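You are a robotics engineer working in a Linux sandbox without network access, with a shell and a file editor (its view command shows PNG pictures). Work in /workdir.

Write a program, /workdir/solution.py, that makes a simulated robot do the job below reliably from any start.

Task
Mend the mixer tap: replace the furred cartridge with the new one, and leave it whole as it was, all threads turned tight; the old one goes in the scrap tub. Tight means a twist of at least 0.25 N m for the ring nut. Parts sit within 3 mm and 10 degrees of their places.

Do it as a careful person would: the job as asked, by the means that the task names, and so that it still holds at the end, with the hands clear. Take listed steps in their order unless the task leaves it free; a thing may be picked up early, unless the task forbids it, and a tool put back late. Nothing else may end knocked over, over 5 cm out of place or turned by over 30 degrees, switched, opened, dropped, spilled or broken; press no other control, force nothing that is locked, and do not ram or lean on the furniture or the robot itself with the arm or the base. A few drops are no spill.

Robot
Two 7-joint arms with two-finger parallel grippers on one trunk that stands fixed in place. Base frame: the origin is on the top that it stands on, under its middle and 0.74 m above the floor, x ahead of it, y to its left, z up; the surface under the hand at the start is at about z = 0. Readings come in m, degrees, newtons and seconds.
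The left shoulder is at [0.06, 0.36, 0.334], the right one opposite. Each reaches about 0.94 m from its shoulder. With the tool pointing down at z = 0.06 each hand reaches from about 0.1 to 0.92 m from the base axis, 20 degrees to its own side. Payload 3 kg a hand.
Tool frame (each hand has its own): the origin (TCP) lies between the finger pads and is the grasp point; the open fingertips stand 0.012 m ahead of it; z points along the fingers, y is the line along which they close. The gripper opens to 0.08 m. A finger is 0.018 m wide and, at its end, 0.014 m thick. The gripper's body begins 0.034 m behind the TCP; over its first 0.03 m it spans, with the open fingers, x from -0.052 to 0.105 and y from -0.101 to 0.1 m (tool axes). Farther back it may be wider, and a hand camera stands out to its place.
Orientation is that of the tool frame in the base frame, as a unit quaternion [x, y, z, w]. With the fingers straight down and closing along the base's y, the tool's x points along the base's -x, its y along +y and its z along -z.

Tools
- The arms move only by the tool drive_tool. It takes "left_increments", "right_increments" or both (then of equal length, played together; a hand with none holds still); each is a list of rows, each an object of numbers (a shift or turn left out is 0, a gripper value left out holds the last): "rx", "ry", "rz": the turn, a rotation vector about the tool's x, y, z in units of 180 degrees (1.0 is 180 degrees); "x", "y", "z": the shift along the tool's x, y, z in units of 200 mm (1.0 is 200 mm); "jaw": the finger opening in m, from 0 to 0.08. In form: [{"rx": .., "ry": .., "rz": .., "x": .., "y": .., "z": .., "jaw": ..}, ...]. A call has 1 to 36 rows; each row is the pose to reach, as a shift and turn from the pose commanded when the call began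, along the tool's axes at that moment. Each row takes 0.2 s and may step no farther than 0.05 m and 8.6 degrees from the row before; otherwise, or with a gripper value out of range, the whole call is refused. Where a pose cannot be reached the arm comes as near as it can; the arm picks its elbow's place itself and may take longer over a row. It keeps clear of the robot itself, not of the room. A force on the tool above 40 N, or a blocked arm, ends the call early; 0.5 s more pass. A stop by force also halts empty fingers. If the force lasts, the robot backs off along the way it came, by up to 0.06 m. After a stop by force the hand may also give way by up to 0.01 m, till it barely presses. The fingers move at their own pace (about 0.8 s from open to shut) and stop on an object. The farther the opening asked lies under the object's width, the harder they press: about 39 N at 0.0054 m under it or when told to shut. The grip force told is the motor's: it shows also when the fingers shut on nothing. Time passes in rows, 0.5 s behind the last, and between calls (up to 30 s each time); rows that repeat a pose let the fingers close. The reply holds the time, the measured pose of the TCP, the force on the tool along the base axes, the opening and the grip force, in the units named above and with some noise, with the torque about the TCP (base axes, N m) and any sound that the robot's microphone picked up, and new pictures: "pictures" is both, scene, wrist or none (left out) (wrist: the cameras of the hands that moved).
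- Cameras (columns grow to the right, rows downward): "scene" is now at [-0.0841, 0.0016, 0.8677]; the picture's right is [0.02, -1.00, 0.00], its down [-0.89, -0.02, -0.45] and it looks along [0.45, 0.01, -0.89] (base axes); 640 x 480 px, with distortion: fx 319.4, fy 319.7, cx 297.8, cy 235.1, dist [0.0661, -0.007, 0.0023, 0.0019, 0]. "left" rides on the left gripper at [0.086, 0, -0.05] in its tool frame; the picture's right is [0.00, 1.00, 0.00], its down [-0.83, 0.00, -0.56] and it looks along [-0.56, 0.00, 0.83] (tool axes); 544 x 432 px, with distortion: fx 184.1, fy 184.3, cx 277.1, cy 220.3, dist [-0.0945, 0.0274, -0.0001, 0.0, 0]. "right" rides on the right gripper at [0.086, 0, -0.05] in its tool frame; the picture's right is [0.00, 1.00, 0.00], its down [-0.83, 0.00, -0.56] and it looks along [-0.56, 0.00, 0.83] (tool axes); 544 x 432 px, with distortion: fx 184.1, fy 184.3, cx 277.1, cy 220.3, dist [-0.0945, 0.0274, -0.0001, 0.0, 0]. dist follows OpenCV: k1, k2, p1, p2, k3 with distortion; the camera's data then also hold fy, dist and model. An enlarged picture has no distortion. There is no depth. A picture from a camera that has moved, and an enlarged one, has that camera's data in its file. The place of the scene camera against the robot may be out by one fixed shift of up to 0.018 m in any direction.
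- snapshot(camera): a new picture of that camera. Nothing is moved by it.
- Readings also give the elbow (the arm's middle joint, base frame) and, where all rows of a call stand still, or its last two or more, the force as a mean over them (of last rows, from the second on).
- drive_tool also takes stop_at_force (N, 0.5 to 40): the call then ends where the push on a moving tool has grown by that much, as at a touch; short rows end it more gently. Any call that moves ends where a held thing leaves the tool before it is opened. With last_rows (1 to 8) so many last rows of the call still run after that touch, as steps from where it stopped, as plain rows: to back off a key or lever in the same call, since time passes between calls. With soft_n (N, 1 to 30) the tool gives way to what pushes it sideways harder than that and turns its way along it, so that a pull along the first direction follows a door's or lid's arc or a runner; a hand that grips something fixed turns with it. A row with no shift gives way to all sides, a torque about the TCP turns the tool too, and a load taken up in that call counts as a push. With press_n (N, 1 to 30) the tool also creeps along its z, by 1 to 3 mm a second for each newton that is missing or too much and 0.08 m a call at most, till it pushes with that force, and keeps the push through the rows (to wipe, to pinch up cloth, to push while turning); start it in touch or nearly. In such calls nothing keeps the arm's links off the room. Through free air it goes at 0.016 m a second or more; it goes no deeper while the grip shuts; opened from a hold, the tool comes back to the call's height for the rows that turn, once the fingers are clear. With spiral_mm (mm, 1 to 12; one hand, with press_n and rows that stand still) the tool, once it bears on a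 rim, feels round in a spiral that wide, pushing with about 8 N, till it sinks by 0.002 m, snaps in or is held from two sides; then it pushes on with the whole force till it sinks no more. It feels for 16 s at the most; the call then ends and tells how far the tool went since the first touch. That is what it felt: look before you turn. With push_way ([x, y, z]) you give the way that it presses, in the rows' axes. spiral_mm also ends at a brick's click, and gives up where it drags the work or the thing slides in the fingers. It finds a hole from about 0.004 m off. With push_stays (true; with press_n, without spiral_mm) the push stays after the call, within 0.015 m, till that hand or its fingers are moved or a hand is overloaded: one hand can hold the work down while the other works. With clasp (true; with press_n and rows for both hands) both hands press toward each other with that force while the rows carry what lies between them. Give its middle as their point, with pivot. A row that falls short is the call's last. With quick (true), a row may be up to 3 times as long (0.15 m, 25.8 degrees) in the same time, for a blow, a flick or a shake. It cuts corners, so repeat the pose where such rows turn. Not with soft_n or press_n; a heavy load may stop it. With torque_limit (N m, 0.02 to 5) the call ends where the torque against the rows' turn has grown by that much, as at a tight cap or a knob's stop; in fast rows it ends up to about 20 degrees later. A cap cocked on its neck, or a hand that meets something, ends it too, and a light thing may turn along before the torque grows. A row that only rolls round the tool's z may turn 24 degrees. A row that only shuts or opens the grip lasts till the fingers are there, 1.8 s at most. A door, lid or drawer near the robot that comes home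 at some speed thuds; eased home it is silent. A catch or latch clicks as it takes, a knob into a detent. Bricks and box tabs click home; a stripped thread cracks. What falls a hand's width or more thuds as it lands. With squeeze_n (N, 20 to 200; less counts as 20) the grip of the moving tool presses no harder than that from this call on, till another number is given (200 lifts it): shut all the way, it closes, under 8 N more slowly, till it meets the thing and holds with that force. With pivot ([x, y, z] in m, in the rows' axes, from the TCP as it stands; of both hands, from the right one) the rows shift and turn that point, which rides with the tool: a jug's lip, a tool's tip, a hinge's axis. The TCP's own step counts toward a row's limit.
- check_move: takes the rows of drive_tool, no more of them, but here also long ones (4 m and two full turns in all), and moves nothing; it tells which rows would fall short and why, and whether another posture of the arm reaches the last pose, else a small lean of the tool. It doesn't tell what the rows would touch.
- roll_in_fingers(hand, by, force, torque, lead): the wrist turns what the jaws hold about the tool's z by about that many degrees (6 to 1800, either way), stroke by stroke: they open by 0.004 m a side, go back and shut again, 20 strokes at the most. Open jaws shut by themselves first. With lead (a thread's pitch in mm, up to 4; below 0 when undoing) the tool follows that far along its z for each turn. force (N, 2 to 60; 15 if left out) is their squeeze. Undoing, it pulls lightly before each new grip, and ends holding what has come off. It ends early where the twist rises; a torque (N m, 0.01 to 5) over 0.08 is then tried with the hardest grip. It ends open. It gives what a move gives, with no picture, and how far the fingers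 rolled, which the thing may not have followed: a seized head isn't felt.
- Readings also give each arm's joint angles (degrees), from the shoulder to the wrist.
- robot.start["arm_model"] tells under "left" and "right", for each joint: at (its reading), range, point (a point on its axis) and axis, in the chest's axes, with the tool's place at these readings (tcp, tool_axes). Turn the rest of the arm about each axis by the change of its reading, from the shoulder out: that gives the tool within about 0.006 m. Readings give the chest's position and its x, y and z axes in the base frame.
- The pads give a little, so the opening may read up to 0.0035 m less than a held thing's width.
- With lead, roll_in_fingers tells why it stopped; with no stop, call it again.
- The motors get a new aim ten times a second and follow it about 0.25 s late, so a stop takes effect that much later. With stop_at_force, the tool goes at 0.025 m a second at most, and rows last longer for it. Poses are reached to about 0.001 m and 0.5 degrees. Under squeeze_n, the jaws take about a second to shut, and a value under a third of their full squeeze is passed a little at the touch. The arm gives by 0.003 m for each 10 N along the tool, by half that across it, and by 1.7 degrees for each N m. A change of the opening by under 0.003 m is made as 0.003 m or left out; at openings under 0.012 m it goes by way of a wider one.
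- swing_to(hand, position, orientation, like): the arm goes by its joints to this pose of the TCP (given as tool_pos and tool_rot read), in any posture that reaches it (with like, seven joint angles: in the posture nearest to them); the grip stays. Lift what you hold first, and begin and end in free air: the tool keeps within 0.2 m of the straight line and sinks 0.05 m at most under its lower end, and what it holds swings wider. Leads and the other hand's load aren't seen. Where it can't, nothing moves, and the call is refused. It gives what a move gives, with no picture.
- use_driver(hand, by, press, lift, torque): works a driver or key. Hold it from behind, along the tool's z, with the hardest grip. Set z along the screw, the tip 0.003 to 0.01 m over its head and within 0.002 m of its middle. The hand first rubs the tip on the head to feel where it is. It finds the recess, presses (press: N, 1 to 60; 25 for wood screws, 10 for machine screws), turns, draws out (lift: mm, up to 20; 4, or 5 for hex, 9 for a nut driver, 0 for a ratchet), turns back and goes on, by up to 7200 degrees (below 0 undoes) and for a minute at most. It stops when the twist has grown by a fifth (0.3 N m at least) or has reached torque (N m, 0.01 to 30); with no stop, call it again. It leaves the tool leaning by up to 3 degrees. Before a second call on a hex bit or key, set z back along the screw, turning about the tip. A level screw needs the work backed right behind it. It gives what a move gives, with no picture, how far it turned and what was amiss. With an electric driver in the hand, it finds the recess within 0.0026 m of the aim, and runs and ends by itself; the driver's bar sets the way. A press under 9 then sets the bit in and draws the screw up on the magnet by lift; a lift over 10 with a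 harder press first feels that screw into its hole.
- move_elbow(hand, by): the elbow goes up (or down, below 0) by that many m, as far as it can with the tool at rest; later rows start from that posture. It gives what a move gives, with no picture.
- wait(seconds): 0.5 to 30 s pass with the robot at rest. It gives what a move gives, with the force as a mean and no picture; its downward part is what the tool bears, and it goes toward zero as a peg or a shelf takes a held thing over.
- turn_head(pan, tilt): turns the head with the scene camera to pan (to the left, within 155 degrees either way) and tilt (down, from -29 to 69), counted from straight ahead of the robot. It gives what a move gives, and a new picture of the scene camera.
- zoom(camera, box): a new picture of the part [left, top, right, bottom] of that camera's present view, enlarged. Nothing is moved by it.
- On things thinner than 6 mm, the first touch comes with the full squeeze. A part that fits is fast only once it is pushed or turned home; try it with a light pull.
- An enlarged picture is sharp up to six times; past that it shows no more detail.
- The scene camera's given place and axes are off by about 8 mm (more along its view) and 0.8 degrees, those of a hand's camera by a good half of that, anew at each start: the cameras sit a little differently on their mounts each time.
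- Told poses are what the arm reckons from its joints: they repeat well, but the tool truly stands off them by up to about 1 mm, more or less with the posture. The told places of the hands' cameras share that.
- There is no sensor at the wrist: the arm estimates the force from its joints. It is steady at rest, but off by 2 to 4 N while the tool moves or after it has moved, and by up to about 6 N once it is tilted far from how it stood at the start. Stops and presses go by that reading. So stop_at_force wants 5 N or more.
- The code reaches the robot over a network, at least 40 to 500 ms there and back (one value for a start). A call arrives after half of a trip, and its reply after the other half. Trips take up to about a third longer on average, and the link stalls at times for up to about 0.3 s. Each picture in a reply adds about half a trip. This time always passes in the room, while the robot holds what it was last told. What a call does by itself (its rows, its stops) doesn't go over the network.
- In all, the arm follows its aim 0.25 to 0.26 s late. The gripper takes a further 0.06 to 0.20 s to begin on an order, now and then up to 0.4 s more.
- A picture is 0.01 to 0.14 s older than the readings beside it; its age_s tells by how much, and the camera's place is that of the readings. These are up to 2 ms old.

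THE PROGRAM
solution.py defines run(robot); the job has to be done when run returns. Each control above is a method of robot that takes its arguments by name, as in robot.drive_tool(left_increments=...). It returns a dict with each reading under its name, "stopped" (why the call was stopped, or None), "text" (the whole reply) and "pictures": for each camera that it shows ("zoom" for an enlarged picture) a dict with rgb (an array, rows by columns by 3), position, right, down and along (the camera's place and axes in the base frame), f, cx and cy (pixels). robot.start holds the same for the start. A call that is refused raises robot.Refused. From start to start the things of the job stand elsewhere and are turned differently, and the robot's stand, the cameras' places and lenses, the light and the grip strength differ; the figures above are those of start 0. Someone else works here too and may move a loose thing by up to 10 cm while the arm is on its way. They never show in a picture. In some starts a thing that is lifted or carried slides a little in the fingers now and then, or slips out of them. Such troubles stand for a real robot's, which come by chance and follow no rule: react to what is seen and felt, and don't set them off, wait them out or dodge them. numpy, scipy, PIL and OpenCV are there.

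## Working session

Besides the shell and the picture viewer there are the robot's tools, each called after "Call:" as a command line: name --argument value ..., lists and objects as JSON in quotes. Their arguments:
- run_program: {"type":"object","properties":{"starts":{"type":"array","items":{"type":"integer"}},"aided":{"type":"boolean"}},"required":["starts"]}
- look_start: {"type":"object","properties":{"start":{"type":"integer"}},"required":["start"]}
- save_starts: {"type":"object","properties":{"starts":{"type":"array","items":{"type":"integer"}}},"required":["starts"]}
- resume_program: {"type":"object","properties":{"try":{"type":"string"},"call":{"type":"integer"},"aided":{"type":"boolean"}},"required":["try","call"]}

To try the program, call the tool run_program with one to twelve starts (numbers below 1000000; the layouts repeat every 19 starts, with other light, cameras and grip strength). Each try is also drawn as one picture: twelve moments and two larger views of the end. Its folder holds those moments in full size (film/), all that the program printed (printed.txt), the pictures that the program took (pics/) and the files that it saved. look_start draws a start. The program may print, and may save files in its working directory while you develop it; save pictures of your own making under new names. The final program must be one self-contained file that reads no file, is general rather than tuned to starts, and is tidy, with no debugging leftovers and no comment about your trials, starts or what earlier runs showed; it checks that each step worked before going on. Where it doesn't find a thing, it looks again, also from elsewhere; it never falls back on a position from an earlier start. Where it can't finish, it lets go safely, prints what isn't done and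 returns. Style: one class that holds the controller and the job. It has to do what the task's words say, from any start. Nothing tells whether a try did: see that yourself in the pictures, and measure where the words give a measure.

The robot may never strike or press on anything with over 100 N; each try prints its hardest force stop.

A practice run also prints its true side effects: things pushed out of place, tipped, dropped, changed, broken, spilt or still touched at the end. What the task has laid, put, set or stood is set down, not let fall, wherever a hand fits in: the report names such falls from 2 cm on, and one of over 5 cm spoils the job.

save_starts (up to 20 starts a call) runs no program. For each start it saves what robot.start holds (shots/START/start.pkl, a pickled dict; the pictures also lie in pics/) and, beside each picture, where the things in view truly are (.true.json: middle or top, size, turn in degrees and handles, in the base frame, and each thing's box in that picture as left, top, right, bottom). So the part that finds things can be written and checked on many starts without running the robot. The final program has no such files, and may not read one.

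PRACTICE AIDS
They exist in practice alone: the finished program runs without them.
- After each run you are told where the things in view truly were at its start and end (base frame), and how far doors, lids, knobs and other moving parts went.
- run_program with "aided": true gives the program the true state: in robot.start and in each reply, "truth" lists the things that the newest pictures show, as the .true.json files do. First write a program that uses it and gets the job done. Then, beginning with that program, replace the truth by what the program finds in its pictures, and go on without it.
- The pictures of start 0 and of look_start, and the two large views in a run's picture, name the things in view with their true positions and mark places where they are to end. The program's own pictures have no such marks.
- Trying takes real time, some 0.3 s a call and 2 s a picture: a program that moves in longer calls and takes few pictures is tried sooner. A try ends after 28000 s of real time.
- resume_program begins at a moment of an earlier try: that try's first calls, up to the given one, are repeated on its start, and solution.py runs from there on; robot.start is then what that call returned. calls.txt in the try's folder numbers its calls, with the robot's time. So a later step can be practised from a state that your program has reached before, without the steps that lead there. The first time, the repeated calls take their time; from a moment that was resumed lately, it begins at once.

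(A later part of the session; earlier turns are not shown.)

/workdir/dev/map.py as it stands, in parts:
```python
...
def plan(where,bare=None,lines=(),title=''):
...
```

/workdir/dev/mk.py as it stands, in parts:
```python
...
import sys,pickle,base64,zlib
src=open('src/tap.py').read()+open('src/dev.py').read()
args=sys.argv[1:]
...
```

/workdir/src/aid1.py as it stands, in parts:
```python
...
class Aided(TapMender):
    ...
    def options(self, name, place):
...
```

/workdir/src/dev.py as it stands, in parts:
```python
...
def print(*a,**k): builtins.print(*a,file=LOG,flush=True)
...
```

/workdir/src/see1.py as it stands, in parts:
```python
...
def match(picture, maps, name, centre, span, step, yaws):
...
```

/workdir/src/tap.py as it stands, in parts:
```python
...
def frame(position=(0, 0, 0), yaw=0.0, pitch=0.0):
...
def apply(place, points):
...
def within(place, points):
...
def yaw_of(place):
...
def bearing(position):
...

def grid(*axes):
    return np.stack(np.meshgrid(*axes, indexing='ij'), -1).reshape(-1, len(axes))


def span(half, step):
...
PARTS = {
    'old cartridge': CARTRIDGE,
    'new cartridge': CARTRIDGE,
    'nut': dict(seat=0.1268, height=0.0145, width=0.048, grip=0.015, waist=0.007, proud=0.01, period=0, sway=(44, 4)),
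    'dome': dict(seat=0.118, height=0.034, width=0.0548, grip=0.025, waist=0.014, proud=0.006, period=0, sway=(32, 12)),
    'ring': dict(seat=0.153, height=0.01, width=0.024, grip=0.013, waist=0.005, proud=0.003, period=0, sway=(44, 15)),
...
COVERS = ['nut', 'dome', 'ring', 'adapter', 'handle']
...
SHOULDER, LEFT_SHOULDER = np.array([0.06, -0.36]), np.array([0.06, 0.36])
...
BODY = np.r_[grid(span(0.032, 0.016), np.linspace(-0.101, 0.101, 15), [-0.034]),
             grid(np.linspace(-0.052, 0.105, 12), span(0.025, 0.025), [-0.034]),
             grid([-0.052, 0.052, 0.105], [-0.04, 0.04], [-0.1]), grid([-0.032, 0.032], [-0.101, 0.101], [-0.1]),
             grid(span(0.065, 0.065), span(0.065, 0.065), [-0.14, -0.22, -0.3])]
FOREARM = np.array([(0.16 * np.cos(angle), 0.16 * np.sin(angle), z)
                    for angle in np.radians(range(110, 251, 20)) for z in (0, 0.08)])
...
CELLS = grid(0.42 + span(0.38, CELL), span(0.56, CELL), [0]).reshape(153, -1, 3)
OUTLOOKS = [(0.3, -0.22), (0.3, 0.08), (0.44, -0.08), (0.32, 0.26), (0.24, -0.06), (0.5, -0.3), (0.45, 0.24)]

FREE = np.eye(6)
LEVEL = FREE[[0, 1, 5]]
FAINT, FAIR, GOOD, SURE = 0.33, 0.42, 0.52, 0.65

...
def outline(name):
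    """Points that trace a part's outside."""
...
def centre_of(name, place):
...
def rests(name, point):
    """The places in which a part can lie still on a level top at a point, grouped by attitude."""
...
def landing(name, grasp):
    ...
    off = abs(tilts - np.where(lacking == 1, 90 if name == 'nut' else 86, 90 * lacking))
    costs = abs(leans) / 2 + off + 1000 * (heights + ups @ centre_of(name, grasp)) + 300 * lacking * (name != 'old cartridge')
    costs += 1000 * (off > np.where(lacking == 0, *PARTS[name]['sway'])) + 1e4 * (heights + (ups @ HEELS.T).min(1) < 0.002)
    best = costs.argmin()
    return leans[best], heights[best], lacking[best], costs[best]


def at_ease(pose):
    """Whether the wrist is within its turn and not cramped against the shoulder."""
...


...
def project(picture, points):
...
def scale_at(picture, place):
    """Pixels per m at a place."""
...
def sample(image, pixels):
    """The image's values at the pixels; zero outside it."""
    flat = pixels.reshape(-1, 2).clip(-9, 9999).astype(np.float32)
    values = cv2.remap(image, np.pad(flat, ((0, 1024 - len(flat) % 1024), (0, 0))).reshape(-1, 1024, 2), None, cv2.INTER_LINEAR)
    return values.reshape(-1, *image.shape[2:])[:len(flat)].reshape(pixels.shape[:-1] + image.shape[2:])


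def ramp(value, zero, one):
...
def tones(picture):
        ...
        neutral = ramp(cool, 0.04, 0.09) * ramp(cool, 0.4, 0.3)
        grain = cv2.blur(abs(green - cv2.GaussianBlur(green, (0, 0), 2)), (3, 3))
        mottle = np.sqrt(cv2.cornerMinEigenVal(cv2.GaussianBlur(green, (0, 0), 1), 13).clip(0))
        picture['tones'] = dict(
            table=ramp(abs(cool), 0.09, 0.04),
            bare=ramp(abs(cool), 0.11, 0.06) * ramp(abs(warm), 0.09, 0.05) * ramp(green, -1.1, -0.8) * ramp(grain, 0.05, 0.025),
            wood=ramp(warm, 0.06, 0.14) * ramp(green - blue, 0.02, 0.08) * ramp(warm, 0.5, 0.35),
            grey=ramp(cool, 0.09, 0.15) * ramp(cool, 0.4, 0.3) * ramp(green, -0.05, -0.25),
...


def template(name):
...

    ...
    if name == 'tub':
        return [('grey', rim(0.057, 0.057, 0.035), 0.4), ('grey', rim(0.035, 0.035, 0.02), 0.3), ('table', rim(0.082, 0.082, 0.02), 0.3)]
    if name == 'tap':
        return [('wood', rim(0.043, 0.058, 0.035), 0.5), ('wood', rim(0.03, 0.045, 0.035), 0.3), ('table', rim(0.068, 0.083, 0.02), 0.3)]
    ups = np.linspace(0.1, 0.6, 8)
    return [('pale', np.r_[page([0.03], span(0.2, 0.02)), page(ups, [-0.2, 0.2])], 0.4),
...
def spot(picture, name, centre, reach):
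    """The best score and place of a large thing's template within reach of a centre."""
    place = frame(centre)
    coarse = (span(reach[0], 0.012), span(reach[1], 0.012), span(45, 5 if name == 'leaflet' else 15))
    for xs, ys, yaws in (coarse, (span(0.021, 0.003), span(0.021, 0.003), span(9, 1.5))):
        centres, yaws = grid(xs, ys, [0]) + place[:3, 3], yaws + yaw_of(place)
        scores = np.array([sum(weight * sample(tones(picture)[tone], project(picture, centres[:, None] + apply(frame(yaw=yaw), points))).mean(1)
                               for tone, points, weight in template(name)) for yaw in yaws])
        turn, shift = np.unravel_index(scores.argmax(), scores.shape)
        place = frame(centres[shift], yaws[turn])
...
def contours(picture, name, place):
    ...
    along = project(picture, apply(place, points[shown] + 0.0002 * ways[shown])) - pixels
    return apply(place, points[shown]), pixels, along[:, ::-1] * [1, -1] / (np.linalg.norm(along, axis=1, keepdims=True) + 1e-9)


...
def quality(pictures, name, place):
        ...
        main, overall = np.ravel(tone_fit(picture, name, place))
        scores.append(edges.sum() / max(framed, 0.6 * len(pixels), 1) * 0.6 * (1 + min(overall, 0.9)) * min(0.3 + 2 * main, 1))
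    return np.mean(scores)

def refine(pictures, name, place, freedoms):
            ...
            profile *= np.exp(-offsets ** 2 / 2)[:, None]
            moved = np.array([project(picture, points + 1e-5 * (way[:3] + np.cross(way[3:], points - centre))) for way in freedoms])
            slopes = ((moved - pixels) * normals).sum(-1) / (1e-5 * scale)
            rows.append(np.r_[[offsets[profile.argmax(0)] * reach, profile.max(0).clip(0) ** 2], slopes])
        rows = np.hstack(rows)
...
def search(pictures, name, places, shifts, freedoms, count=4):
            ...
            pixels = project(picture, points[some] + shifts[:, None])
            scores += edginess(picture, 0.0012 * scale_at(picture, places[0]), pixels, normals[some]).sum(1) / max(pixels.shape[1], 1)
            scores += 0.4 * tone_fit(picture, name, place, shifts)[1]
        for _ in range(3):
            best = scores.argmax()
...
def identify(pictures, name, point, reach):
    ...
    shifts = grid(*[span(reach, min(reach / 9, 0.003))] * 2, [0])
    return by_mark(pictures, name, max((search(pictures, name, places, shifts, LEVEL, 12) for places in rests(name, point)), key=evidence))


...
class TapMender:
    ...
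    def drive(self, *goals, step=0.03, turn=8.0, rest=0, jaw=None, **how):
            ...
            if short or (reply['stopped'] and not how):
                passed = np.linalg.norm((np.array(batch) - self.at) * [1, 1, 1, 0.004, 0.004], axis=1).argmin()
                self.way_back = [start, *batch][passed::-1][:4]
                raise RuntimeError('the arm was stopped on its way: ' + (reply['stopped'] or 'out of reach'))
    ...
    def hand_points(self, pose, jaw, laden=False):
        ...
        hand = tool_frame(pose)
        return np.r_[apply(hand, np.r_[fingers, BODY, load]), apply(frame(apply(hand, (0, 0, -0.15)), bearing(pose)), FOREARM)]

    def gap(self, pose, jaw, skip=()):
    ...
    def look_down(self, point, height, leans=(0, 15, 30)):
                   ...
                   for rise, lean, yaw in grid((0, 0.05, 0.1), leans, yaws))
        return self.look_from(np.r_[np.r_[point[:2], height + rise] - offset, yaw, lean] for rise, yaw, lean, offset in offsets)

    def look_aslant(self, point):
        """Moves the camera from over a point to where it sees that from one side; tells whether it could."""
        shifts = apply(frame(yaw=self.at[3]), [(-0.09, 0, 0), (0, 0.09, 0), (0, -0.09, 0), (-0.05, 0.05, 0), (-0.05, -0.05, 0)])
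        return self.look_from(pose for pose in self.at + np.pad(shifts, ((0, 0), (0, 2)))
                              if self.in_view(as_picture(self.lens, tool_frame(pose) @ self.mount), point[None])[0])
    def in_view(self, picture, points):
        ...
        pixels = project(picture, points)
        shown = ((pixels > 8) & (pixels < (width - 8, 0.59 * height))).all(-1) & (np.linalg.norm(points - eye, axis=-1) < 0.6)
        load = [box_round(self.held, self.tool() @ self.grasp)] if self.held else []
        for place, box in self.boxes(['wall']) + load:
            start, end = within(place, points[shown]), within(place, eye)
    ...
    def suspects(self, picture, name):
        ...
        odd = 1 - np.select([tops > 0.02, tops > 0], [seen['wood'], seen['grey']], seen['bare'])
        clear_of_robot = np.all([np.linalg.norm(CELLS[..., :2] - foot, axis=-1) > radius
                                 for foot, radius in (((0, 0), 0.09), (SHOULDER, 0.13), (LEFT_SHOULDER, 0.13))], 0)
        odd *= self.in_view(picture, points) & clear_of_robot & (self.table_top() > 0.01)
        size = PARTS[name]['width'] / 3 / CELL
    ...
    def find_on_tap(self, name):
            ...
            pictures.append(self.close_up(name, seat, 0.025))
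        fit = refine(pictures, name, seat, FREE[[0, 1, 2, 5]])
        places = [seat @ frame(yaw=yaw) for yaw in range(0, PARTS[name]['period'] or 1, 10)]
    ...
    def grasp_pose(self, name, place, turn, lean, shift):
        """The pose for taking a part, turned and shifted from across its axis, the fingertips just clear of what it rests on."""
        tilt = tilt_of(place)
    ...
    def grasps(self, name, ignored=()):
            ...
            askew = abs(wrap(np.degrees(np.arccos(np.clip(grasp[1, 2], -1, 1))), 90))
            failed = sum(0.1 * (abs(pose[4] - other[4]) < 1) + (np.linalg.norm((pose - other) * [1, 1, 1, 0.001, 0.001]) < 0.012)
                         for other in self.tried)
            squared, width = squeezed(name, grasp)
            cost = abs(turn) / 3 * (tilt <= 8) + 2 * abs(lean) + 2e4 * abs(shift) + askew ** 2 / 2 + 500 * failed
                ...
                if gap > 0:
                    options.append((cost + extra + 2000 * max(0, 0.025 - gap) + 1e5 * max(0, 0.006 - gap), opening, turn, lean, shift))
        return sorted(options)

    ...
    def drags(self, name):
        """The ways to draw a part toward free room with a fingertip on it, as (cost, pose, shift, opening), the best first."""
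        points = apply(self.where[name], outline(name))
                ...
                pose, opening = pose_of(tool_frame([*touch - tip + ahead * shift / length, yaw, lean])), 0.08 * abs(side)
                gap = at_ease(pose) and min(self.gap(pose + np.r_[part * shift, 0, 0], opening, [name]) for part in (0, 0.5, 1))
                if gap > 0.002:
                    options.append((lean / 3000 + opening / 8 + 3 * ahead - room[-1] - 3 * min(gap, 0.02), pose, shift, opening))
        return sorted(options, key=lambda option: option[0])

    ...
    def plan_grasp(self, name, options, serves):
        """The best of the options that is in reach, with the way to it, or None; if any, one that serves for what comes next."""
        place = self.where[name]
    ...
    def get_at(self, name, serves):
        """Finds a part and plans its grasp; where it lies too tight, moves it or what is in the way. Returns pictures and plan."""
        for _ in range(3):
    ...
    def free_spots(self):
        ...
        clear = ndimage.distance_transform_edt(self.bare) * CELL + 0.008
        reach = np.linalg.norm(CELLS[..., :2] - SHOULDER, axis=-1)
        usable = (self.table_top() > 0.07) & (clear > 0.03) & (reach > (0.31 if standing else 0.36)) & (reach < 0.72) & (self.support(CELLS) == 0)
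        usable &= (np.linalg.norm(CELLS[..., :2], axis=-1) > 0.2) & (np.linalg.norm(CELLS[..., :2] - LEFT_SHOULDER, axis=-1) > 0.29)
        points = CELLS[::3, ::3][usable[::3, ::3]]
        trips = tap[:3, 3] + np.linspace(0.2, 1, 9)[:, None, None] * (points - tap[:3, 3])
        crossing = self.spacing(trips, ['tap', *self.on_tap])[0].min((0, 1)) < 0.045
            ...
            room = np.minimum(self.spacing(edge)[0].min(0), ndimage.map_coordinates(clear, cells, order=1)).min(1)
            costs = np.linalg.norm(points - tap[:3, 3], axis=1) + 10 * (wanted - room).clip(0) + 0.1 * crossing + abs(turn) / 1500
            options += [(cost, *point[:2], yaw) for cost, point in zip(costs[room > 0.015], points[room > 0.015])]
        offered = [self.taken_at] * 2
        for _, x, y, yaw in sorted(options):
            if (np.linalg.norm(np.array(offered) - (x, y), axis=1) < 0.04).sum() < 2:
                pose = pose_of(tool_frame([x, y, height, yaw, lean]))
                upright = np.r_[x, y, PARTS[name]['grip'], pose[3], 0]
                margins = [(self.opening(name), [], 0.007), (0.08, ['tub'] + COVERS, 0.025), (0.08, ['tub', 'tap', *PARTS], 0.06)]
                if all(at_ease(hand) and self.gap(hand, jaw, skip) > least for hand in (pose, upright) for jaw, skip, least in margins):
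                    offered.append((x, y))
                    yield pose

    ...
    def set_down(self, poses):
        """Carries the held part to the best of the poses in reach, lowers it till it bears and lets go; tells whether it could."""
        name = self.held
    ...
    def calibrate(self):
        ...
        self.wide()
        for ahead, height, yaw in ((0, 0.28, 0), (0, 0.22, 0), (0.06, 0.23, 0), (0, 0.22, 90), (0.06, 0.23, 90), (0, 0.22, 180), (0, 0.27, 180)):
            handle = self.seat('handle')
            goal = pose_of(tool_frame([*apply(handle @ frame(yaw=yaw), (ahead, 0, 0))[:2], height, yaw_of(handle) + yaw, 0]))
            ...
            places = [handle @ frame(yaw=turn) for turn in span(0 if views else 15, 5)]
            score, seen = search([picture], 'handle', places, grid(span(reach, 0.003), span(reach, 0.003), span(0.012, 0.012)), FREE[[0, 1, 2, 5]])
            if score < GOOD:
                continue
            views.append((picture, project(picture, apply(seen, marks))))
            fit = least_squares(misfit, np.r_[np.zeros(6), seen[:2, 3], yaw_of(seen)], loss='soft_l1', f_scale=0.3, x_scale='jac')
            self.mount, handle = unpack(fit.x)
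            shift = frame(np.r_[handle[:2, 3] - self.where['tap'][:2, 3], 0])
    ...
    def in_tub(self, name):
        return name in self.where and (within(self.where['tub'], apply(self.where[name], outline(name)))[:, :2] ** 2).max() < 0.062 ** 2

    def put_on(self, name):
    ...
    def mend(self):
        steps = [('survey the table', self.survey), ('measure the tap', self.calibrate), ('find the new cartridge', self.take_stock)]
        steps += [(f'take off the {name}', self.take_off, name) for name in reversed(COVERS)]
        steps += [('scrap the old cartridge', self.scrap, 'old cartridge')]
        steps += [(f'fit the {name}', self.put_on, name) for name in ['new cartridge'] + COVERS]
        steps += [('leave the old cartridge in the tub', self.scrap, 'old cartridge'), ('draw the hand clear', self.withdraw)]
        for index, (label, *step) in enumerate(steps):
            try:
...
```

```bash
cd /workdir; cp src/tap.py /tmp/tap_043.py; python - <<'E'
s=open('src/tap.py').read()
def R(a,b):
    global s
    assert s.count(a)==1,(s.count(a),a)
    s=s.replace(a,b)
R("""    costs = abs(leans) / 2 + off + 1000 * (heights + ups @ centre_of(name, grasp)) + 300 * lacking * (name != 'old cartridge')
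""","""    costs = abs(leans) / 2 + off + 1000 * (heights + ups @ centre_of(name, grasp))
    costs += 300 * lacking * (name != 'old cartridge')
""")
R("""    values = cv2.remap(image, np.pad(flat, ((0, 1024 - len(flat) % 1024), (0, 0))).reshape(-1, 1024, 2), None, cv2.INTER_LINEAR)
""","""    rows = np.pad(flat, ((0, 1024 - len(flat) % 1024), (0, 0))).reshape(-1, 1024, 2)
    values = cv2.remap(image, rows, None, cv2.INTER_LINEAR)
""")
R("""            bare=ramp(abs(cool), 0.11, 0.06) * ramp(abs(warm), 0.09, 0.05) * ramp(green, -1.1, -0.8) * ramp(grain, 0.05, 0.025),
""","""            bare=ramp(abs(cool), 0.11, 0.06) * ramp(abs(warm), 0.09, 0.05) * smooth,
""")
R("""        grain = cv2.blur(abs(green - cv2.GaussianBlur(green, (0, 0), 2)), (3, 3))
""","""        grain = cv2.blur(abs(green - cv2.GaussianBlur(green, (0, 0), 2)), (3, 3))
        smooth = ramp(green, -1.1, -0.8) * ramp(grain, 0.05, 0.025)
""")
R("""('grey', rim(0.035, 0.035, 0.02), 0.3), ('table', rim(0.082, 0.082, 0.02), 0.3)]""","""('grey', rim(0.035, 0.035, 0.02), 0.3),
                ('table', rim(0.082, 0.082, 0.02), 0.3)]""")
R("""('wood', rim(0.03, 0.045, 0.035), 0.3), ('table', rim(0.068, 0.083, 0.02), 0.3)]""","""('wood', rim(0.03, 0.045, 0.035), 0.3),
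                ('table', rim(0.068, 0.083, 0.02), 0.3)]""")
R("""    place = frame(centre)
    coarse = (span(reach[0]""","""    def match(centres, yaw):
        seen = ((tone, project(picture, centres[:, None] + apply(frame(yaw=yaw), points)), weight)
                for tone, points, weight in template(name))
        return sum(weight * sample(tones(picture)[tone], pixels).mean(1) for tone, pixels, weight in seen)

    place = frame(centre)
    coarse = (span(reach[0]""")
R("""        scores = np.array([sum(weight * sample(tones(picture)[tone], project(picture, centres[:, None] + apply(frame(yaw=yaw), points))).mean(1)
                               for tone, points, weight in template(name)) for yaw in yaws])
""","""        scores = np.array([match(centres, yaw) for yaw in yaws])
""")
R("""    return apply(place, points[shown]), pixels, along[:, ::-1] * [1, -1] / (np.linalg.norm(along, axis=1, keepdims=True) + 1e-9)
""","""    normals = along[:, ::-1] * [1, -1] / (np.linalg.norm(along, axis=1, keepdims=True) + 1e-9)
    return apply(place, points[shown]), pixels, normals
""")
R("""        scores.append(edges.sum() / max(framed, 0.6 * len(pixels), 1) * 0.6 * (1 + min(overall, 0.9)) * min(0.3 + 2 * main, 1))
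""","""        toned = 0.6 * (1 + min(overall, 0.9)) * min(0.3 + 2 * main, 1)
        scores.append(edges.sum() / max(framed, 0.6 * len(pixels), 1) * toned)
""")
R("""            moved = np.array([project(picture, points + 1e-5 * (way[:3] + np.cross(way[3:], points - centre))) for way in freedoms])
""","""            moved = np.array([project(picture, points + 1e-5 * (way[:3] + np.cross(way[3:], points - centre)))
                              for way in freedoms])
""")
R("""            scores += edginess(picture, 0.0012 * scale_at(picture, places[0]), pixels, normals[some]).sum(1) / max(pixels.shape[1], 1)
            scores += 0.4 * tone_fit(picture, name, place, shifts)[1]
""","""            edges = edginess(picture, 0.0012 * scale_at(picture, places[0]), pixels, normals[some])
            scores += edges.sum(1) / max(pixels.shape[1], 1) + 0.4 * tone_fit(picture, name, place, shifts)[1]
""")
R("""    return by_mark(pictures, name, max((search(pictures, name, places, shifts, LEVEL, 12) for places in rests(name, point)), key=evidence))
""","""    fits = [search(pictures, name, places, shifts, LEVEL, 12) for places in rests(name, point)]
    return by_mark(pictures, name, max(fits, key=evidence))
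""")
R("""        return np.r_[apply(hand, np.r_[fingers, BODY, load]), apply(frame(apply(hand, (0, 0, -0.15)), bearing(pose)), FOREARM)]
""","""        wrist = frame(apply(hand, (0, 0, -0.15)), bearing(pose))
        return np.r_[apply(hand, np.r_[fingers, BODY, load]), apply(wrist, FOREARM)]
""")
R("""        return self.look_from(np.r_[np.r_[point[:2], height + rise] - offset, yaw, lean] for rise, yaw, lean, offset in offsets)
""","""        return self.look_from(np.r_[np.r_[point[:2], height + rise] - offset, yaw, lean]
                              for rise, yaw, lean, offset in offsets)
""")
R("""        shifts = apply(frame(yaw=self.at[3]), [(-0.09, 0, 0), (0, 0.09, 0), (0, -0.09, 0), (-0.05, 0.05, 0), (-0.05, -0.05, 0)])
""","""        sides = [(-0.09, 0, 0), (0, 0.09, 0), (0, -0.09, 0), (-0.05, 0.05, 0), (-0.05, -0.05, 0)]
        shifts = apply(frame(yaw=self.at[3]), sides)
""")
R("""        shown = ((pixels > 8) & (pixels < (width - 8, 0.59 * height))).all(-1) & (np.linalg.norm(points - eye, axis=-1) < 0.6)
""","""        shown = ((pixels > 8) & (pixels < (width - 8, 0.59 * height))).all(-1)
        shown &= np.linalg.norm(points - eye, axis=-1) < 0.6
""")
R('''"""The pose for taking a part, turned and shifted from across its axis, the fingertips just clear of what it rests on."""''',
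  '''"""The pose for taking a part, turned and shifted from across its axis, the fingertips just over its lowest point."""''')
R("""            failed = sum(0.1 * (abs(pose[4] - other[4]) < 1) + (np.linalg.norm((pose - other) * [1, 1, 1, 0.001, 0.001]) < 0.012)
                         for other in self.tried)
""","""            failed = sum(0.1 * (abs(pose[4] - other[4]) < 1) + (apart(pose, other, 0.001) < 0.012) for other in self.tried)
""")
R("""                passed = np.linalg.norm((np.array(batch) - self.at) * [1, 1, 1, 0.004, 0.004], axis=1).argmin()
""","""                passed = apart(np.array(batch), self.at, 0.004).argmin()
""")
R("""def grid(*axes):""","""def apart(one, other, per_degree):
    \"\"\"The distance between poses, with each degree counted as a length.\"\"\"
    return np.linalg.norm((one - other) * [1, 1, 1, per_degree, per_degree], axis=-1)


def grid(*axes):""")
R("""                    options.append((cost + extra + 2000 * max(0, 0.025 - gap) + 1e5 * max(0, 0.006 - gap), opening, turn, lean, shift))
""","""                    extra += 2000 * max(0, 0.025 - gap) + 1e5 * max(0, 0.006 - gap)
                    options.append((cost + extra, opening, turn, lean, shift))
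""")
R('''"""The ways to draw a part toward free room with a fingertip on it, as (cost, pose, shift, opening), the best first."""''',
  '''"""The ways to draw a part toward free room with a fingertip, as (cost, pose, shift, opening), the best first."""''')
R("""                gap = at_ease(pose) and min(self.gap(pose + np.r_[part * shift, 0, 0], opening, [name]) for part in (0, 0.5, 1))
                if gap > 0.002:
                    options.append((lean / 3000 + opening / 8 + 3 * ahead - room[-1] - 3 * min(gap, 0.02), pose, shift, opening))
""","""                along = (pose + np.r_[part * shift, 0, 0] for part in (0, 0.5, 1))
                gap = at_ease(pose) and min(self.gap(hand, opening, [name]) for hand in along)
                if gap > 0.002:
                    cost = lean / 3000 + opening / 8 + 3 * ahead - room[-1] - 3 * min(gap, 0.02)
                    options.append((cost, pose, shift, opening))
""")
R('''"""The best of the options that is in reach, with the way to it, or None; if any, one that serves for what comes next."""''',
  '''"""The best option in reach, with the way to it, or None; if there is one, a grasp that serves the next step."""''')
R('''"""Finds a part and plans its grasp; where it lies too tight, moves it or what is in the way. Returns pictures and plan."""''',
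  '''"""Finds a part and returns its pictures and a grasp; where it lies too tight, moves it or what is in the way."""''')
R("""        usable = (self.table_top() > 0.07) & (clear > 0.03) & (reach > (0.31 if standing else 0.36)) & (reach < 0.72) & (self.support(CELLS) == 0)
        usable &= (np.linalg.norm(CELLS[..., :2], axis=-1) > 0.2) & (np.linalg.norm(CELLS[..., :2] - LEFT_SHOULDER, axis=-1) > 0.29)
""","""        usable = (self.table_top() > 0.07) & (clear > 0.03) & (self.support(CELLS) == 0)
        usable &= (reach > (0.31 if standing else 0.36)) & (reach < 0.72)
        usable &= (range_from((0, 0)) > 0.2) & (range_from(LEFT_SHOULDER) > 0.29)
""")
R("""        reach = np.linalg.norm(CELLS[..., :2] - SHOULDER, axis=-1)
""","""        reach = range_from(SHOULDER)
""")
R("""        clear_of_robot = np.all([np.linalg.norm(CELLS[..., :2] - foot, axis=-1) > radius
                                 for foot, radius in (((0, 0), 0.09), (SHOULDER, 0.13), (LEFT_SHOULDER, 0.13))], 0)
""","""        clear_of_robot = (range_from((0, 0)) > 0.09) & (range_from(SHOULDER) > 0.13) & (range_from(LEFT_SHOULDER) > 0.13)
""")
R("""def at_ease(pose):""","""def range_from(point):
    \"\"\"Each table cell's distance from a point.\"\"\"
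    return np.linalg.norm(CELLS[..., :2] - point, axis=-1)


def at_ease(pose):""")
R("""            costs = np.linalg.norm(points - tap[:3, 3], axis=1) + 10 * (wanted - room).clip(0) + 0.1 * crossing + abs(turn) / 1500
""","""            costs = distances + 10 * (wanted - room).clip(0) + 0.1 * crossing + abs(turn) / 1500
""")
R("""        trips = tap[:3, 3] + np.linspace""","""        distances = np.linalg.norm(points - tap[:3, 3], axis=1)
        trips = tap[:3, 3] + np.linspace""")
R("""        offered = [self.taken_at] * 2
""","""        offered = [self.taken_at] * 2
        margins = [(self.opening(name), [], 0.007), (0.08, ['tub'] + COVERS, 0.025), (0.08, ['tub', 'tap', *PARTS], 0.06)]
""")
R("""                margins = [(self.opening(name), [], 0.007), (0.08, ['tub'] + COVERS, 0.025), (0.08, ['tub', 'tap', *PARTS], 0.06)]
                if all(at_ease(hand) and self.gap(hand, jaw, skip) > least for hand in (pose, upright) for jaw, skip, least in margins):
""","""                if all(at_ease(hand) and self.gap(hand, jaw, skip) > least
                       for hand in (pose, upright) for jaw, skip, least in margins):
""")
R('''"""Carries the held part to the best of the poses in reach, lowers it till it bears and lets go; tells whether it could."""''',
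  '''"""Carries the held part to the best pose in reach, lowers it till it bears and lets go; tells whether it could."""''')
R("""        for ahead, height, yaw in ((0, 0.28, 0), (0, 0.22, 0), (0.06, 0.23, 0), (0, 0.22, 90), (0.06, 0.23, 90), (0, 0.22, 180), (0, 0.27, 180)):
""","""        for ahead, height, yaw in VIEWPOINTS:
""")
R("""
FREE = np.eye(6)
""","""VIEWPOINTS = [(0, 0.28, 0), (0, 0.22, 0), (0.06, 0.23, 0), (0, 0.22, 90), (0.06, 0.23, 90), (0, 0.22, 180), (0, 0.27, 180)]

FREE = np.eye(6)
""")
R("""OUTLOOKS = [""","""
# Points over the table to look down from; poses of the hand over the tap (ahead of its axis, height, turn) to measure it.
OUTLOOKS = [""")
R("""            score, seen = search([picture], 'handle', places, grid(span(reach, 0.003), span(reach, 0.003), span(0.012, 0.012)), FREE[[0, 1, 2, 5]])
""","""            shifts = grid(span(reach, 0.003), span(reach, 0.003), span(0.012, 0.012))
            score, seen = search([picture], 'handle', places, shifts, UPRIGHT)
""")
s=s.replace("FREE[[0, 1, 2, 5]]","UPRIGHT")
R("""FREE = np.eye(6)
LEVEL = FREE[[0, 1, 5]]
FAINT,""","""# The freedoms of a fit (rows of shift and turn), and grades of its score.
FREE = np.eye(6)
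UPRIGHT, LEVEL = FREE[[0, 1, 2, 5]], FREE[[0, 1, 5]]
FAINT,""")
R("""            fit = least_squares(misfit, np.r_[np.zeros(6), seen[:2, 3], yaw_of(seen)], loss='soft_l1', f_scale=0.3, x_scale='jac')
""","""            guess = np.r_[np.zeros(6), seen[:2, 3], yaw_of(seen)]
            fit = least_squares(misfit, guess, loss='soft_l1', f_scale=0.3, x_scale='jac')
""")
R("""        return name in self.where and (within(self.where['tub'], apply(self.where[name], outline(name)))[:, :2] ** 2).max() < 0.062 ** 2
""","""        if name not in self.where:
            return False
        return abs(within(self.where['tub'], apply(self.where[name], outline(name)))[:, :2]).max() < 0.062
""")
R("""        steps = [('survey the table', self.survey), ('measure the tap', self.calibrate), ('find the new cartridge', self.take_stock)]
""","""        steps = [('survey the table', self.survey), ('measure the tap', self.calibrate),
                 ('find the new cartridge', self.take_stock)]
""")
R("""        steps += [('leave the old cartridge in the tub', self.scrap, 'old cartridge'), ('draw the hand clear', self.withdraw)]
""","""        steps += [('leave the old cartridge in the tub', self.scrap, 'old cartridge')]
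        steps += [('draw the hand clear', self.withdraw)]
""")
open('src/tap.py','w').write(s)
E
awk 'length>125{print FNR": "length": "$0}' src/tap.py; python - <<'E'
import ast,sys,builtins
src=open('/workdir/src/tap.py').read(); t=ast.parse(src)
defs={n.name for n in ast.walk(t) if isinstance(n,(ast.FunctionDef,ast.ClassDef))}
used={n.id for n in ast.walk(t) if isinstance(n,ast.Name) and isinstance(n.ctx,ast.Load)}|{n.attr for n in ast.walk(t) if isinstance(n,ast.Attribute)}
print('unused defs',defs-used)
stored={n.id for n in ast.walk(t) if isinstance(n,ast.Name) and isinstance(n.ctx,ast.Store)}|{a.arg for n in ast.walk(t) if isinstance(n,ast.arguments) for a in n.args+n.kwonlyargs+[x for x in (n.vararg,n.kwarg) if x]}
print('unused names',stored-used)
print('undefined',{n.id for n in ast.walk(t) if isinstance(n,ast.Name) and isinstance(n.ctx,ast.Load)}-stored-defs-set(dir(builtins)))
E
(time timeout 550 python dev/f5.py) 2>&1 | tail -8
```

```text
unused defs {'__init__', 'run'}
unused names {'_'}
undefined {'np', 'cv2', 'least_squares', 'Rotation', 'refusal', 'ConvexHull', 'lru_cache', 'ndimage'}
55 dome 2 180 q 0.66 tilt 180 1.0s 
56 nut 2 0 q 0.89 tilt 0 0.8s 
57 old cartridge 2 90 q 0.99 tilt 90 2.5s 
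58 new cartridge 2 90 q 0.75 tilt 90 2.5s 

real	4m19.505s
user	4m18.116s
sys	0m0.119s
```

```bash
cd /workdir; cat dev/f5.py | tail -20; cp src/tap.py src/tap_v3.py; cp src/tap.py solution.py
```

```text
import sys,time; sys.path.insert(0,'/workdir/dev')
from f1 import *
out={}
for i,s in enumerate(S):
    name=s['name']; c=np.array(s['truth']['centre']); point=np.r_[c[:2],support(s['close'][0],c)]
    pictures=views(s)
    if name=='handle': point=np.r_[centre_of(name,identify(pictures[:1],name,point,.045)[1])[:2],point[2]]
    t0=time.time(); f=propped(pictures,name,point); t0=time.time()-t0
    ok=abs(tilt_of(f[1])-s['truth']['tilt'])<8 and np.linalg.norm(cen(name,f[1])-c)<.004
    print(i,name,len(pictures),s['truth']['tilt'],'q %.2f tilt %.0f'%(f[0],tilt_of(f[1])),'%.1fs'%t0,'' if ok and f[0]>GOOD else 'BAD',flush=True)
    if ok: out[i]=f[1]
pickle.dump(out,open('/tmp/fits2.pkl','wb'))
```

Call:
run_program --starts '[300,301,302,303,304,305,306,307,308,309,310,311]'

```text
start 300: the program ran to its end; ended at 971 s after 576 calls; force stops 0; side effects: none; picture: runs/044_start300/film.png
truly, at the start (base frame, m): new cartridge middle [0.425, 0.16, 0.04], turned 138.0 degrees; dome cover middle [0.355, 0.1, 0.135], turned -90.0 degrees; mixer handle middle [0.318, 0.1, 0.174], turned -90.0 degrees; scrap tub top [0.154, -0.136, 0.004], turned 35.0 degrees; leaflet middle [0.642, 0.029, 0.133], turned -85.0 degrees
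truly, at the end (base frame, m): new cartridge middle [0.353, 0.1, 0.134], turned -90.0 degrees; dome cover middle [0.355, 0.1, 0.135], turned -90.0 degrees; mixer handle middle [0.318, 0.1, 0.174], turned -90.0 degrees; furred cartridge middle [0.158, -0.135, 0.044], turned -23.0 degrees; scrap tub top [0.154, -0.136, 0.004], turned 35.0 degrees; leaflet middle [0.642, 0.029, 0.133], turned -85.0 degrees; scrap tub middle [0.154, -0.136, 0.02], turned 35.0 degrees
The tap is whole again with the new cartridge in it, and the old one is in the tub.

start 301: the program ran to its end; ended at 916 s after 583 calls; force stops 0; side effects: none; picture: runs/044_start301/film.png
truly, at the start (base frame, m): new cartridge middle [0.256, 0.149, 0.04], turned 145.0 degrees; dome cover middle [0.355, 0.1, 0.135], turned -90.0 degrees; mixer handle middle [0.318, 0.1, 0.174], turned -90.0 degrees; scrap tub top [0.291, -0.177, 0.004], turned -99.0 degrees; leaflet middle [0.54, 0.189, 0.133], turned -83.0 degrees; scrap tub middle [0.291, -0.177, 0.02], turned -99.0 degrees
truly, at the end (base frame, m): dome cover middle [0.355, 0.1, 0.135], turned -90.0 degrees; mixer handle middle [0.318, 0.1, 0.174], turned -90.0 degrees; furred cartridge middle [0.293, -0.157, 0.044], turned -52.0 degrees; scrap tub top [0.291, -0.177, 0.004], turned -99.0 degrees; leaflet middle [0.54, 0.189, 0.133], turned -83.0 degrees; scrap tub middle [0.291, -0.177, 0.02], turned -99.0 degrees
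The tap is whole again with the new cartridge in it, and the old one is in the tub.

start 302: the program ran to its end; ended at 1067 s after 763 calls; force stops 0; side effects: none; picture: runs/044_start302/film.png
truly, at the start (base frame, m): new cartridge middle [0.202, 0.187, 0.04], turned 39.0 degrees; dome cover middle [0.355, 0.15, 0.135], turned -90.0 degrees; mixer handle middle [0.318, 0.15, 0.174], turned -90.0 degrees; scrap tub top [0.307, -0.068, 0.004], turned 32.0 degrees; leaflet middle [0.58, 0.147, 0.133], turned -83.0 degrees; scrap tub middle [0.307, -0.068, 0.02], turned 32.0 degrees
truly, at the end (base frame, m): dome cover middle [0.355, 0.15, 0.135], turned 17.0 degrees; mixer handle middle [0.318, 0.15, 0.174], turned -89.0 degrees; furred cartridge middle [0.31, -0.076, 0.044], turned -42.0 degrees; scrap tub top [0.307, -0.068, 0.004], turned 32.0 degrees; leaflet middle [0.58, 0.147, 0.133], turned -83.0 degrees; scrap tub middle [0.307, -0.068, 0.02], turned 32.0 degrees
Trying again: the dome slipped out of the fingers.
Trying again: the dome slipped out of the fingers.
The tap is whole again with the new cartridge in it, and the old one is in the tub.

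start 303: the program ran to its end; ended at 892 s after 566 calls; force stops 0; side effects: none; picture: runs/044_start303/film.png
truly, at the start (base frame, m): new cartridge middle [0.257, -0.077, 0.04], turned -175.0 degrees; dome cover middle [0.255, 0.1, 0.135], turned -90.0 degrees; mixer handle middle [0.218, 0.1, 0.174], turned -90.0 degrees; scrap tub top [0.131, -0.062, 0.004], turned -3.0 degrees; leaflet middle [0.455, 0.048, 0.133], turned -90.0 degrees
truly, at the end (base frame, m): new cartridge middle [0.253, 0.1, 0.134], turned -91.0 degrees; dome cover middle [0.255, 0.1, 0.135], turned -90.0 degrees; mixer handle middle [0.218, 0.1, 0.174], turned -90.0 degrees; furred cartridge middle [0.136, -0.061, 0.044], turned -14.0 degrees; scrap tub top [0.131, -0.062, 0.004], turned -3.0 degrees; leaflet middle [0.455, 0.048, 0.133], turned -90.0 degrees; scrap tub middle [0.131, -0.062, 0.02], turned -3.0 degrees
The tap is whole again with the new cartridge in it, and the old one is in the tub.

start 304: the program ran to its end; ended at 888 s after 571 calls; force stops 0; side effects: none; picture: runs/044_start304/film.png
truly, at the start (base frame, m): new cartridge middle [0.297, 0.049, 0.04], turned -61.0 degrees; dome cover middle [0.305, 0.2, 0.135], turned -90.0 degrees; mixer handle middle [0.268, 0.2, 0.174], turned -90.0 degrees; scrap tub top [0.294, -0.165, 0.004], turned -54.0 degrees; leaflet middle [0.561, 0.079, 0.133], turned -74.0 degrees
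truly, at the end (base frame, m): new cartridge middle [0.304, 0.2, 0.134], turned -90.0 degrees; dome cover middle [0.305, 0.2, 0.135], turned -89.0 degrees; mixer handle middle [0.268, 0.2, 0.174], turned -90.0 degrees; furred cartridge middle [0.296, -0.17, 0.044], turned -51.0 degrees; scrap tub top [0.294, -0.165, 0.004], turned -54.0 degrees; leaflet middle [0.561, 0.079, 0.133], turned -74.0 degrees
The tap is whole again with the new cartridge in it, and the old one is in the tub.

start 305: the program ran to its end; ended at 844 s after 537 calls; force stops 0; side effects: none; picture: runs/044_start305/film.png
truly, at the start (base frame, m): new cartridge middle [0.273, -0.073, 0.04], turned 28.0 degrees; dome cover middle [0.355, 0.05, 0.135], turned -90.0 degrees; mixer handle middle [0.318, 0.05, 0.174], turned -90.0 degrees; scrap tub top [0.308, -0.241, 0.004], turned 26.0 degrees; leaflet middle [0.567, -0.037, 0.133], turned -96.0 degrees
truly, at the end (base frame, m): dome cover middle [0.355, 0.05, 0.135], turned -89.0 degrees; mixer handle middle [0.318, 0.05, 0.174], turned -89.0 degrees; furred cartridge middle [0.303, -0.235, 0.044], turned -64.0 degrees; scrap tub top [0.308, -0.241, 0.004], turned 26.0 degrees; leaflet middle [0.567, -0.037, 0.133], turned -96.0 degrees; scrap tub middle [0.308, -0.241, 0.02], turned 26.0 degrees
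The tap is whole again with the new cartridge in it, and the old one is in the tub.

start 306: the program ran to its end; ended at 863 s after 548 calls; force stops 1, the hardest at 40 N; side effects: none; picture: runs/044_start306/film.png
truly, at the start (base frame, m): new cartridge middle [0.14, -0.027, 0.04], turned 134.0 degrees; dome cover middle [0.255, 0.2, 0.135], turned -90.0 degrees; mixer handle middle [0.218, 0.2, 0.174], turned -90.0 degrees; scrap tub top [0.18, -0.174, 0.004], turned -57.0 degrees; leaflet middle [0.476, 0.27, 0.133], turned -80.0 degrees
truly, at the end (base frame, m): new cartridge middle [0.253, 0.201, 0.134], turned -92.0 degrees; dome cover middle [0.255, 0.2, 0.135], turned -59.0 degrees; mixer handle middle [0.218, 0.2, 0.174], turned -89.0 degrees; furred cartridge middle [0.182, -0.142, 0.044], turned -31.0 degrees; scrap tub top [0.18, -0.174, 0.004], turned -57.0 degrees; leaflet middle [0.476, 0.27, 0.133], turned -80.0 degrees
The tap is whole again with the new cartridge in it, and the old one is in the tub.

start 307: the program ran to its end; ended at 818 s after 556 calls; force stops 0; side effects: none; picture: runs/044_start307/film.png
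truly, at the start (base frame, m): new cartridge middle [0.36, 0.01, 0.04], turned -115.0 degrees; dome cover middle [0.355, 0.15, 0.135], turned -90.0 degrees; mixer handle middle [0.318, 0.15, 0.174], turned -90.0 degrees; scrap tub top [0.369, -0.174, 0.004], turned -167.0 degrees; leaflet middle [0.67, 0.094, 0.133], turned -90.0 degrees
truly, at the end (base frame, m): new cartridge middle [0.354, 0.15, 0.134], turned -89.0 degrees; dome cover middle [0.355, 0.15, 0.135], turned -90.0 degrees; mixer handle middle [0.318, 0.15, 0.174], turned -90.0 degrees; furred cartridge middle [0.361, -0.169, 0.044], turned -58.0 degrees; scrap tub top [0.369, -0.174, 0.004], turned -167.0 degrees; leaflet middle [0.67, 0.094, 0.133], turned -90.0 degrees; scrap tub middle [0.369, -0.174, 0.02], turned -167.0 degrees
Trying again: the ring is no longer where it was.
The tap is whole again with the new cartridge in it, and the old one is in the tub.

start 308: the program ran to its end; ended at 973 s after 698 calls; force stops 0; side effects: none; picture: runs/044_start308/film.png
truly, at the start (base frame, m): new cartridge middle [0.173, -0.158, 0.04], turned 153.0 degrees; dome cover middle [0.305, 0.05, 0.135], turned -90.0 degrees; mixer handle middle [0.268, 0.05, 0.174], turned -90.0 degrees; scrap tub top [0.318, -0.135, 0.004], turned -79.0 degrees; leaflet middle [0.516, -0.035, 0.133], turned -89.0 degrees
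truly, at the end (base frame, m): dome cover middle [0.305, 0.05, 0.135], turned -81.0 degrees; mixer handle middle [0.268, 0.05, 0.174], turned -91.0 degrees; furred cartridge middle [0.312, -0.136, 0.044], turned -49.0 degrees; scrap tub top [0.318, -0.135, 0.004], turned -79.0 degrees; leaflet middle [0.516, -0.035, 0.133], turned -89.0 degrees; scrap tub middle [0.318, -0.135, 0.02], turned -79.0 degrees
Trying again: the arm was stopped on its way: stopped in row 18 (right hand): the arm was blocked (arm near the robot's body); the commanded pose is now the measured one.
Trying again: the dome slipped out of the fingers.
Trying again: the nut slipped out of the fingers.
The tap is whole again with the new cartridge in it, and the old one is in the tub.

start 309: the program ran to its end; ended at 930 s after 643 calls; force stops 0; side effects: none; picture: runs/044_start309/film.png
truly, at the start (base frame, m): new cartridge middle [0.406, 0.008, 0.04], turned 26.0 degrees; dome cover middle [0.355, 0.2, 0.135], turned -90.0 degrees; mixer handle middle [0.318, 0.2, 0.174], turned -90.0 degrees; scrap tub top [0.235, -0.148, 0.004], turned -79.0 degrees; leaflet middle [0.643, 0.177, 0.133], turned -84.0 degrees
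truly, at the end (base frame, m): new cartridge middle [0.354, 0.2, 0.134], turned -91.0 degrees; dome cover middle [0.355, 0.2, 0.135], turned -12.0 degrees; mixer handle middle [0.318, 0.199, 0.174], turned -89.0 degrees; furred cartridge middle [0.254, -0.126, 0.044], turned -40.0 degrees; scrap tub top [0.235, -0.148, 0.004], turned -79.0 degrees; leaflet middle [0.643, 0.177, 0.133], turned -84.0 degrees
Trying again: the dome slipped out of the fingers.
Trying again: the dome slipped out of the fingers.
Trying again: the handle is no longer where it was.
The tap is whole again with the new cartridge in it, and the old one is in the tub.

start 310: the program ran to its end; ended at 1246 s after 747 calls; force stops 0; side effects: none; picture: runs/044_start310/film.png
truly, at the start (base frame, m): new cartridge middle [0.112, 0.016, 0.04], turned 35.0 degrees; dome cover middle [0.355, 0.1, 0.135], turned -90.0 degrees; mixer handle middle [0.318, 0.1, 0.174], turned -90.0 degrees; scrap tub top [0.409, -0.103, 0.004], turned -74.0 degrees; leaflet middle [0.638, 0.114, 0.133], turned -91.0 degrees
truly, at the end (base frame, m): dome cover middle [0.355, 0.1, 0.135], turned -91.0 degrees; mixer handle middle [0.318, 0.1, 0.174], turned -90.0 degrees; furred cartridge middle [0.411, -0.099, 0.044], turned -51.0 degrees; scrap tub top [0.409, -0.103, 0.004], turned -74.0 degrees; leaflet middle [0.638, 0.114, 0.133], turned -91.0 degrees; scrap tub middle [0.409, -0.103, 0.02], turned -74.0 degrees
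Trying again: the handle slipped out of the fingers.
The tap is whole again with the new cartridge in it, and the old one is in the tub.

start 311: the program ran to its end; ended at 950 s after 560 calls; force stops 1, the hardest at 41 N; side effects: none; picture: runs/044_start311/film.png
truly, at the start (base frame, m): new cartridge middle [0.221, 0.084, 0.04], turned 17.0 degrees; dome cover middle [0.355, 0.2, 0.135], turned -90.0 degrees; mixer handle middle [0.318, 0.2, 0.174], turned -90.0 degrees; scrap tub top [0.267, -0.169, 0.004], turned -107.0 degrees
truly, at the end (base frame, m): new cartridge middle [0.354, 0.2, 0.134], turned -92.0 degrees; dome cover middle [0.355, 0.2, 0.135], turned -96.0 degrees; mixer handle middle [0.318, 0.2, 0.174], turned -91.0 degrees; furred cartridge middle [0.273, -0.151, 0.044], turned -47.0 degrees; scrap tub top [0.267, -0.169, 0.004], turned -107.0 degrees; leaflet middle [0.613, 0.213, 0.133], turned -103.0 degrees
The tap is whole again with the new cartridge in it, and the old one is in the tub.
```

```bash
cd /workdir; ls runs/044_start308; grep -n -i "blocked\|force" runs/044_start308/calls.txt | head -20 | cut -c1-250; sed -n 1,5p runs/044_start308/calls.txt | cut -c1-300
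```

```text
calls.txt
film
film.png
pics
printed.txt
solution.py
1 4.6 s drive_tool
2 6.1 s drive_tool
3 6.2 s snapshot
4 7.4 s check_move
5 11.9 s drive_tool
```

View /workdir/runs/044_start308/film.png

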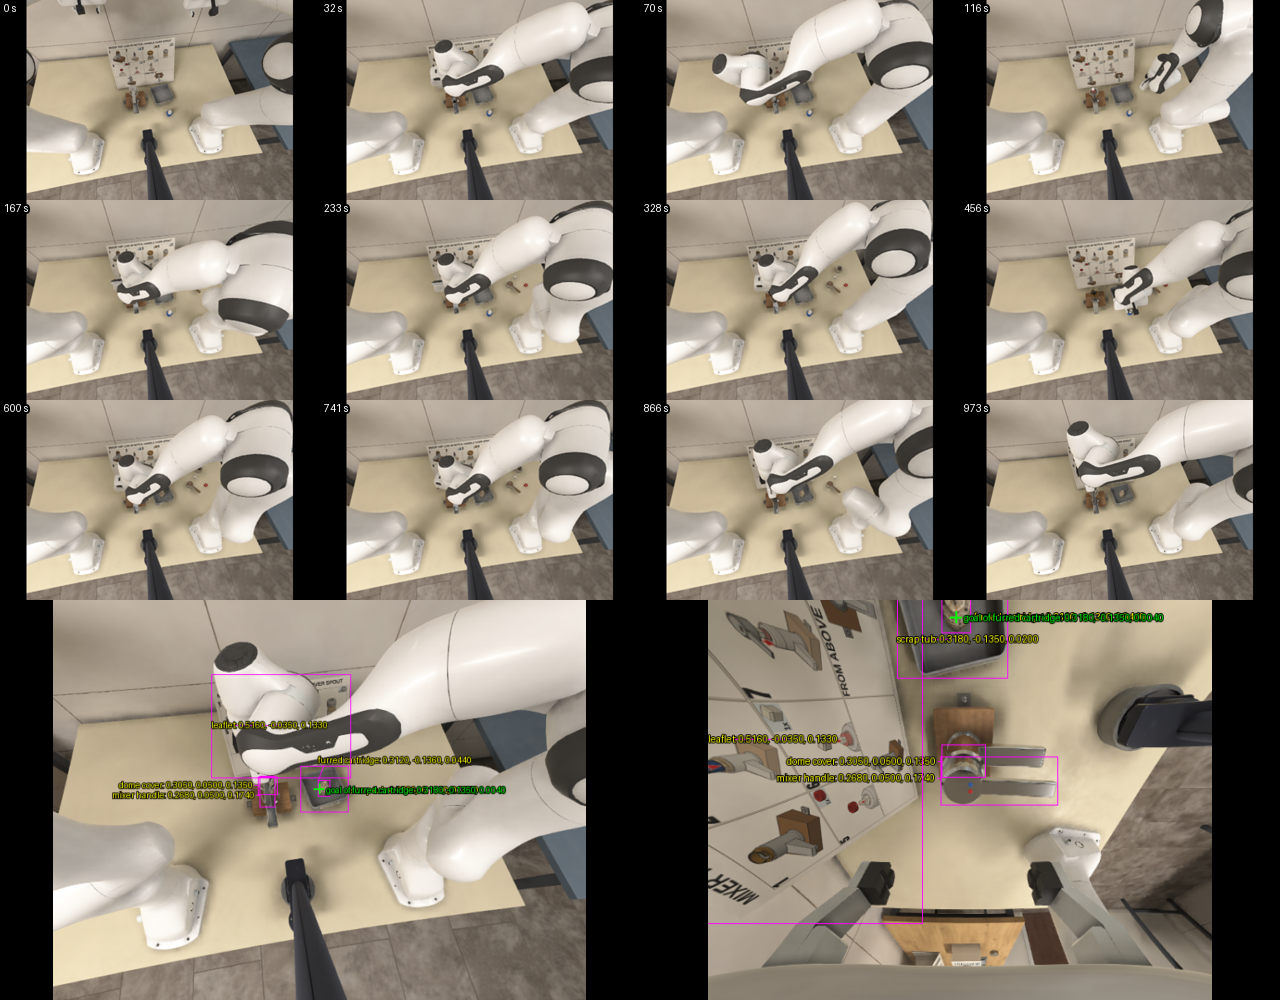

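```bash
cd /workdir; python dev/mk.py; wc -l solution.py
```

```text
1752 solution.py
```

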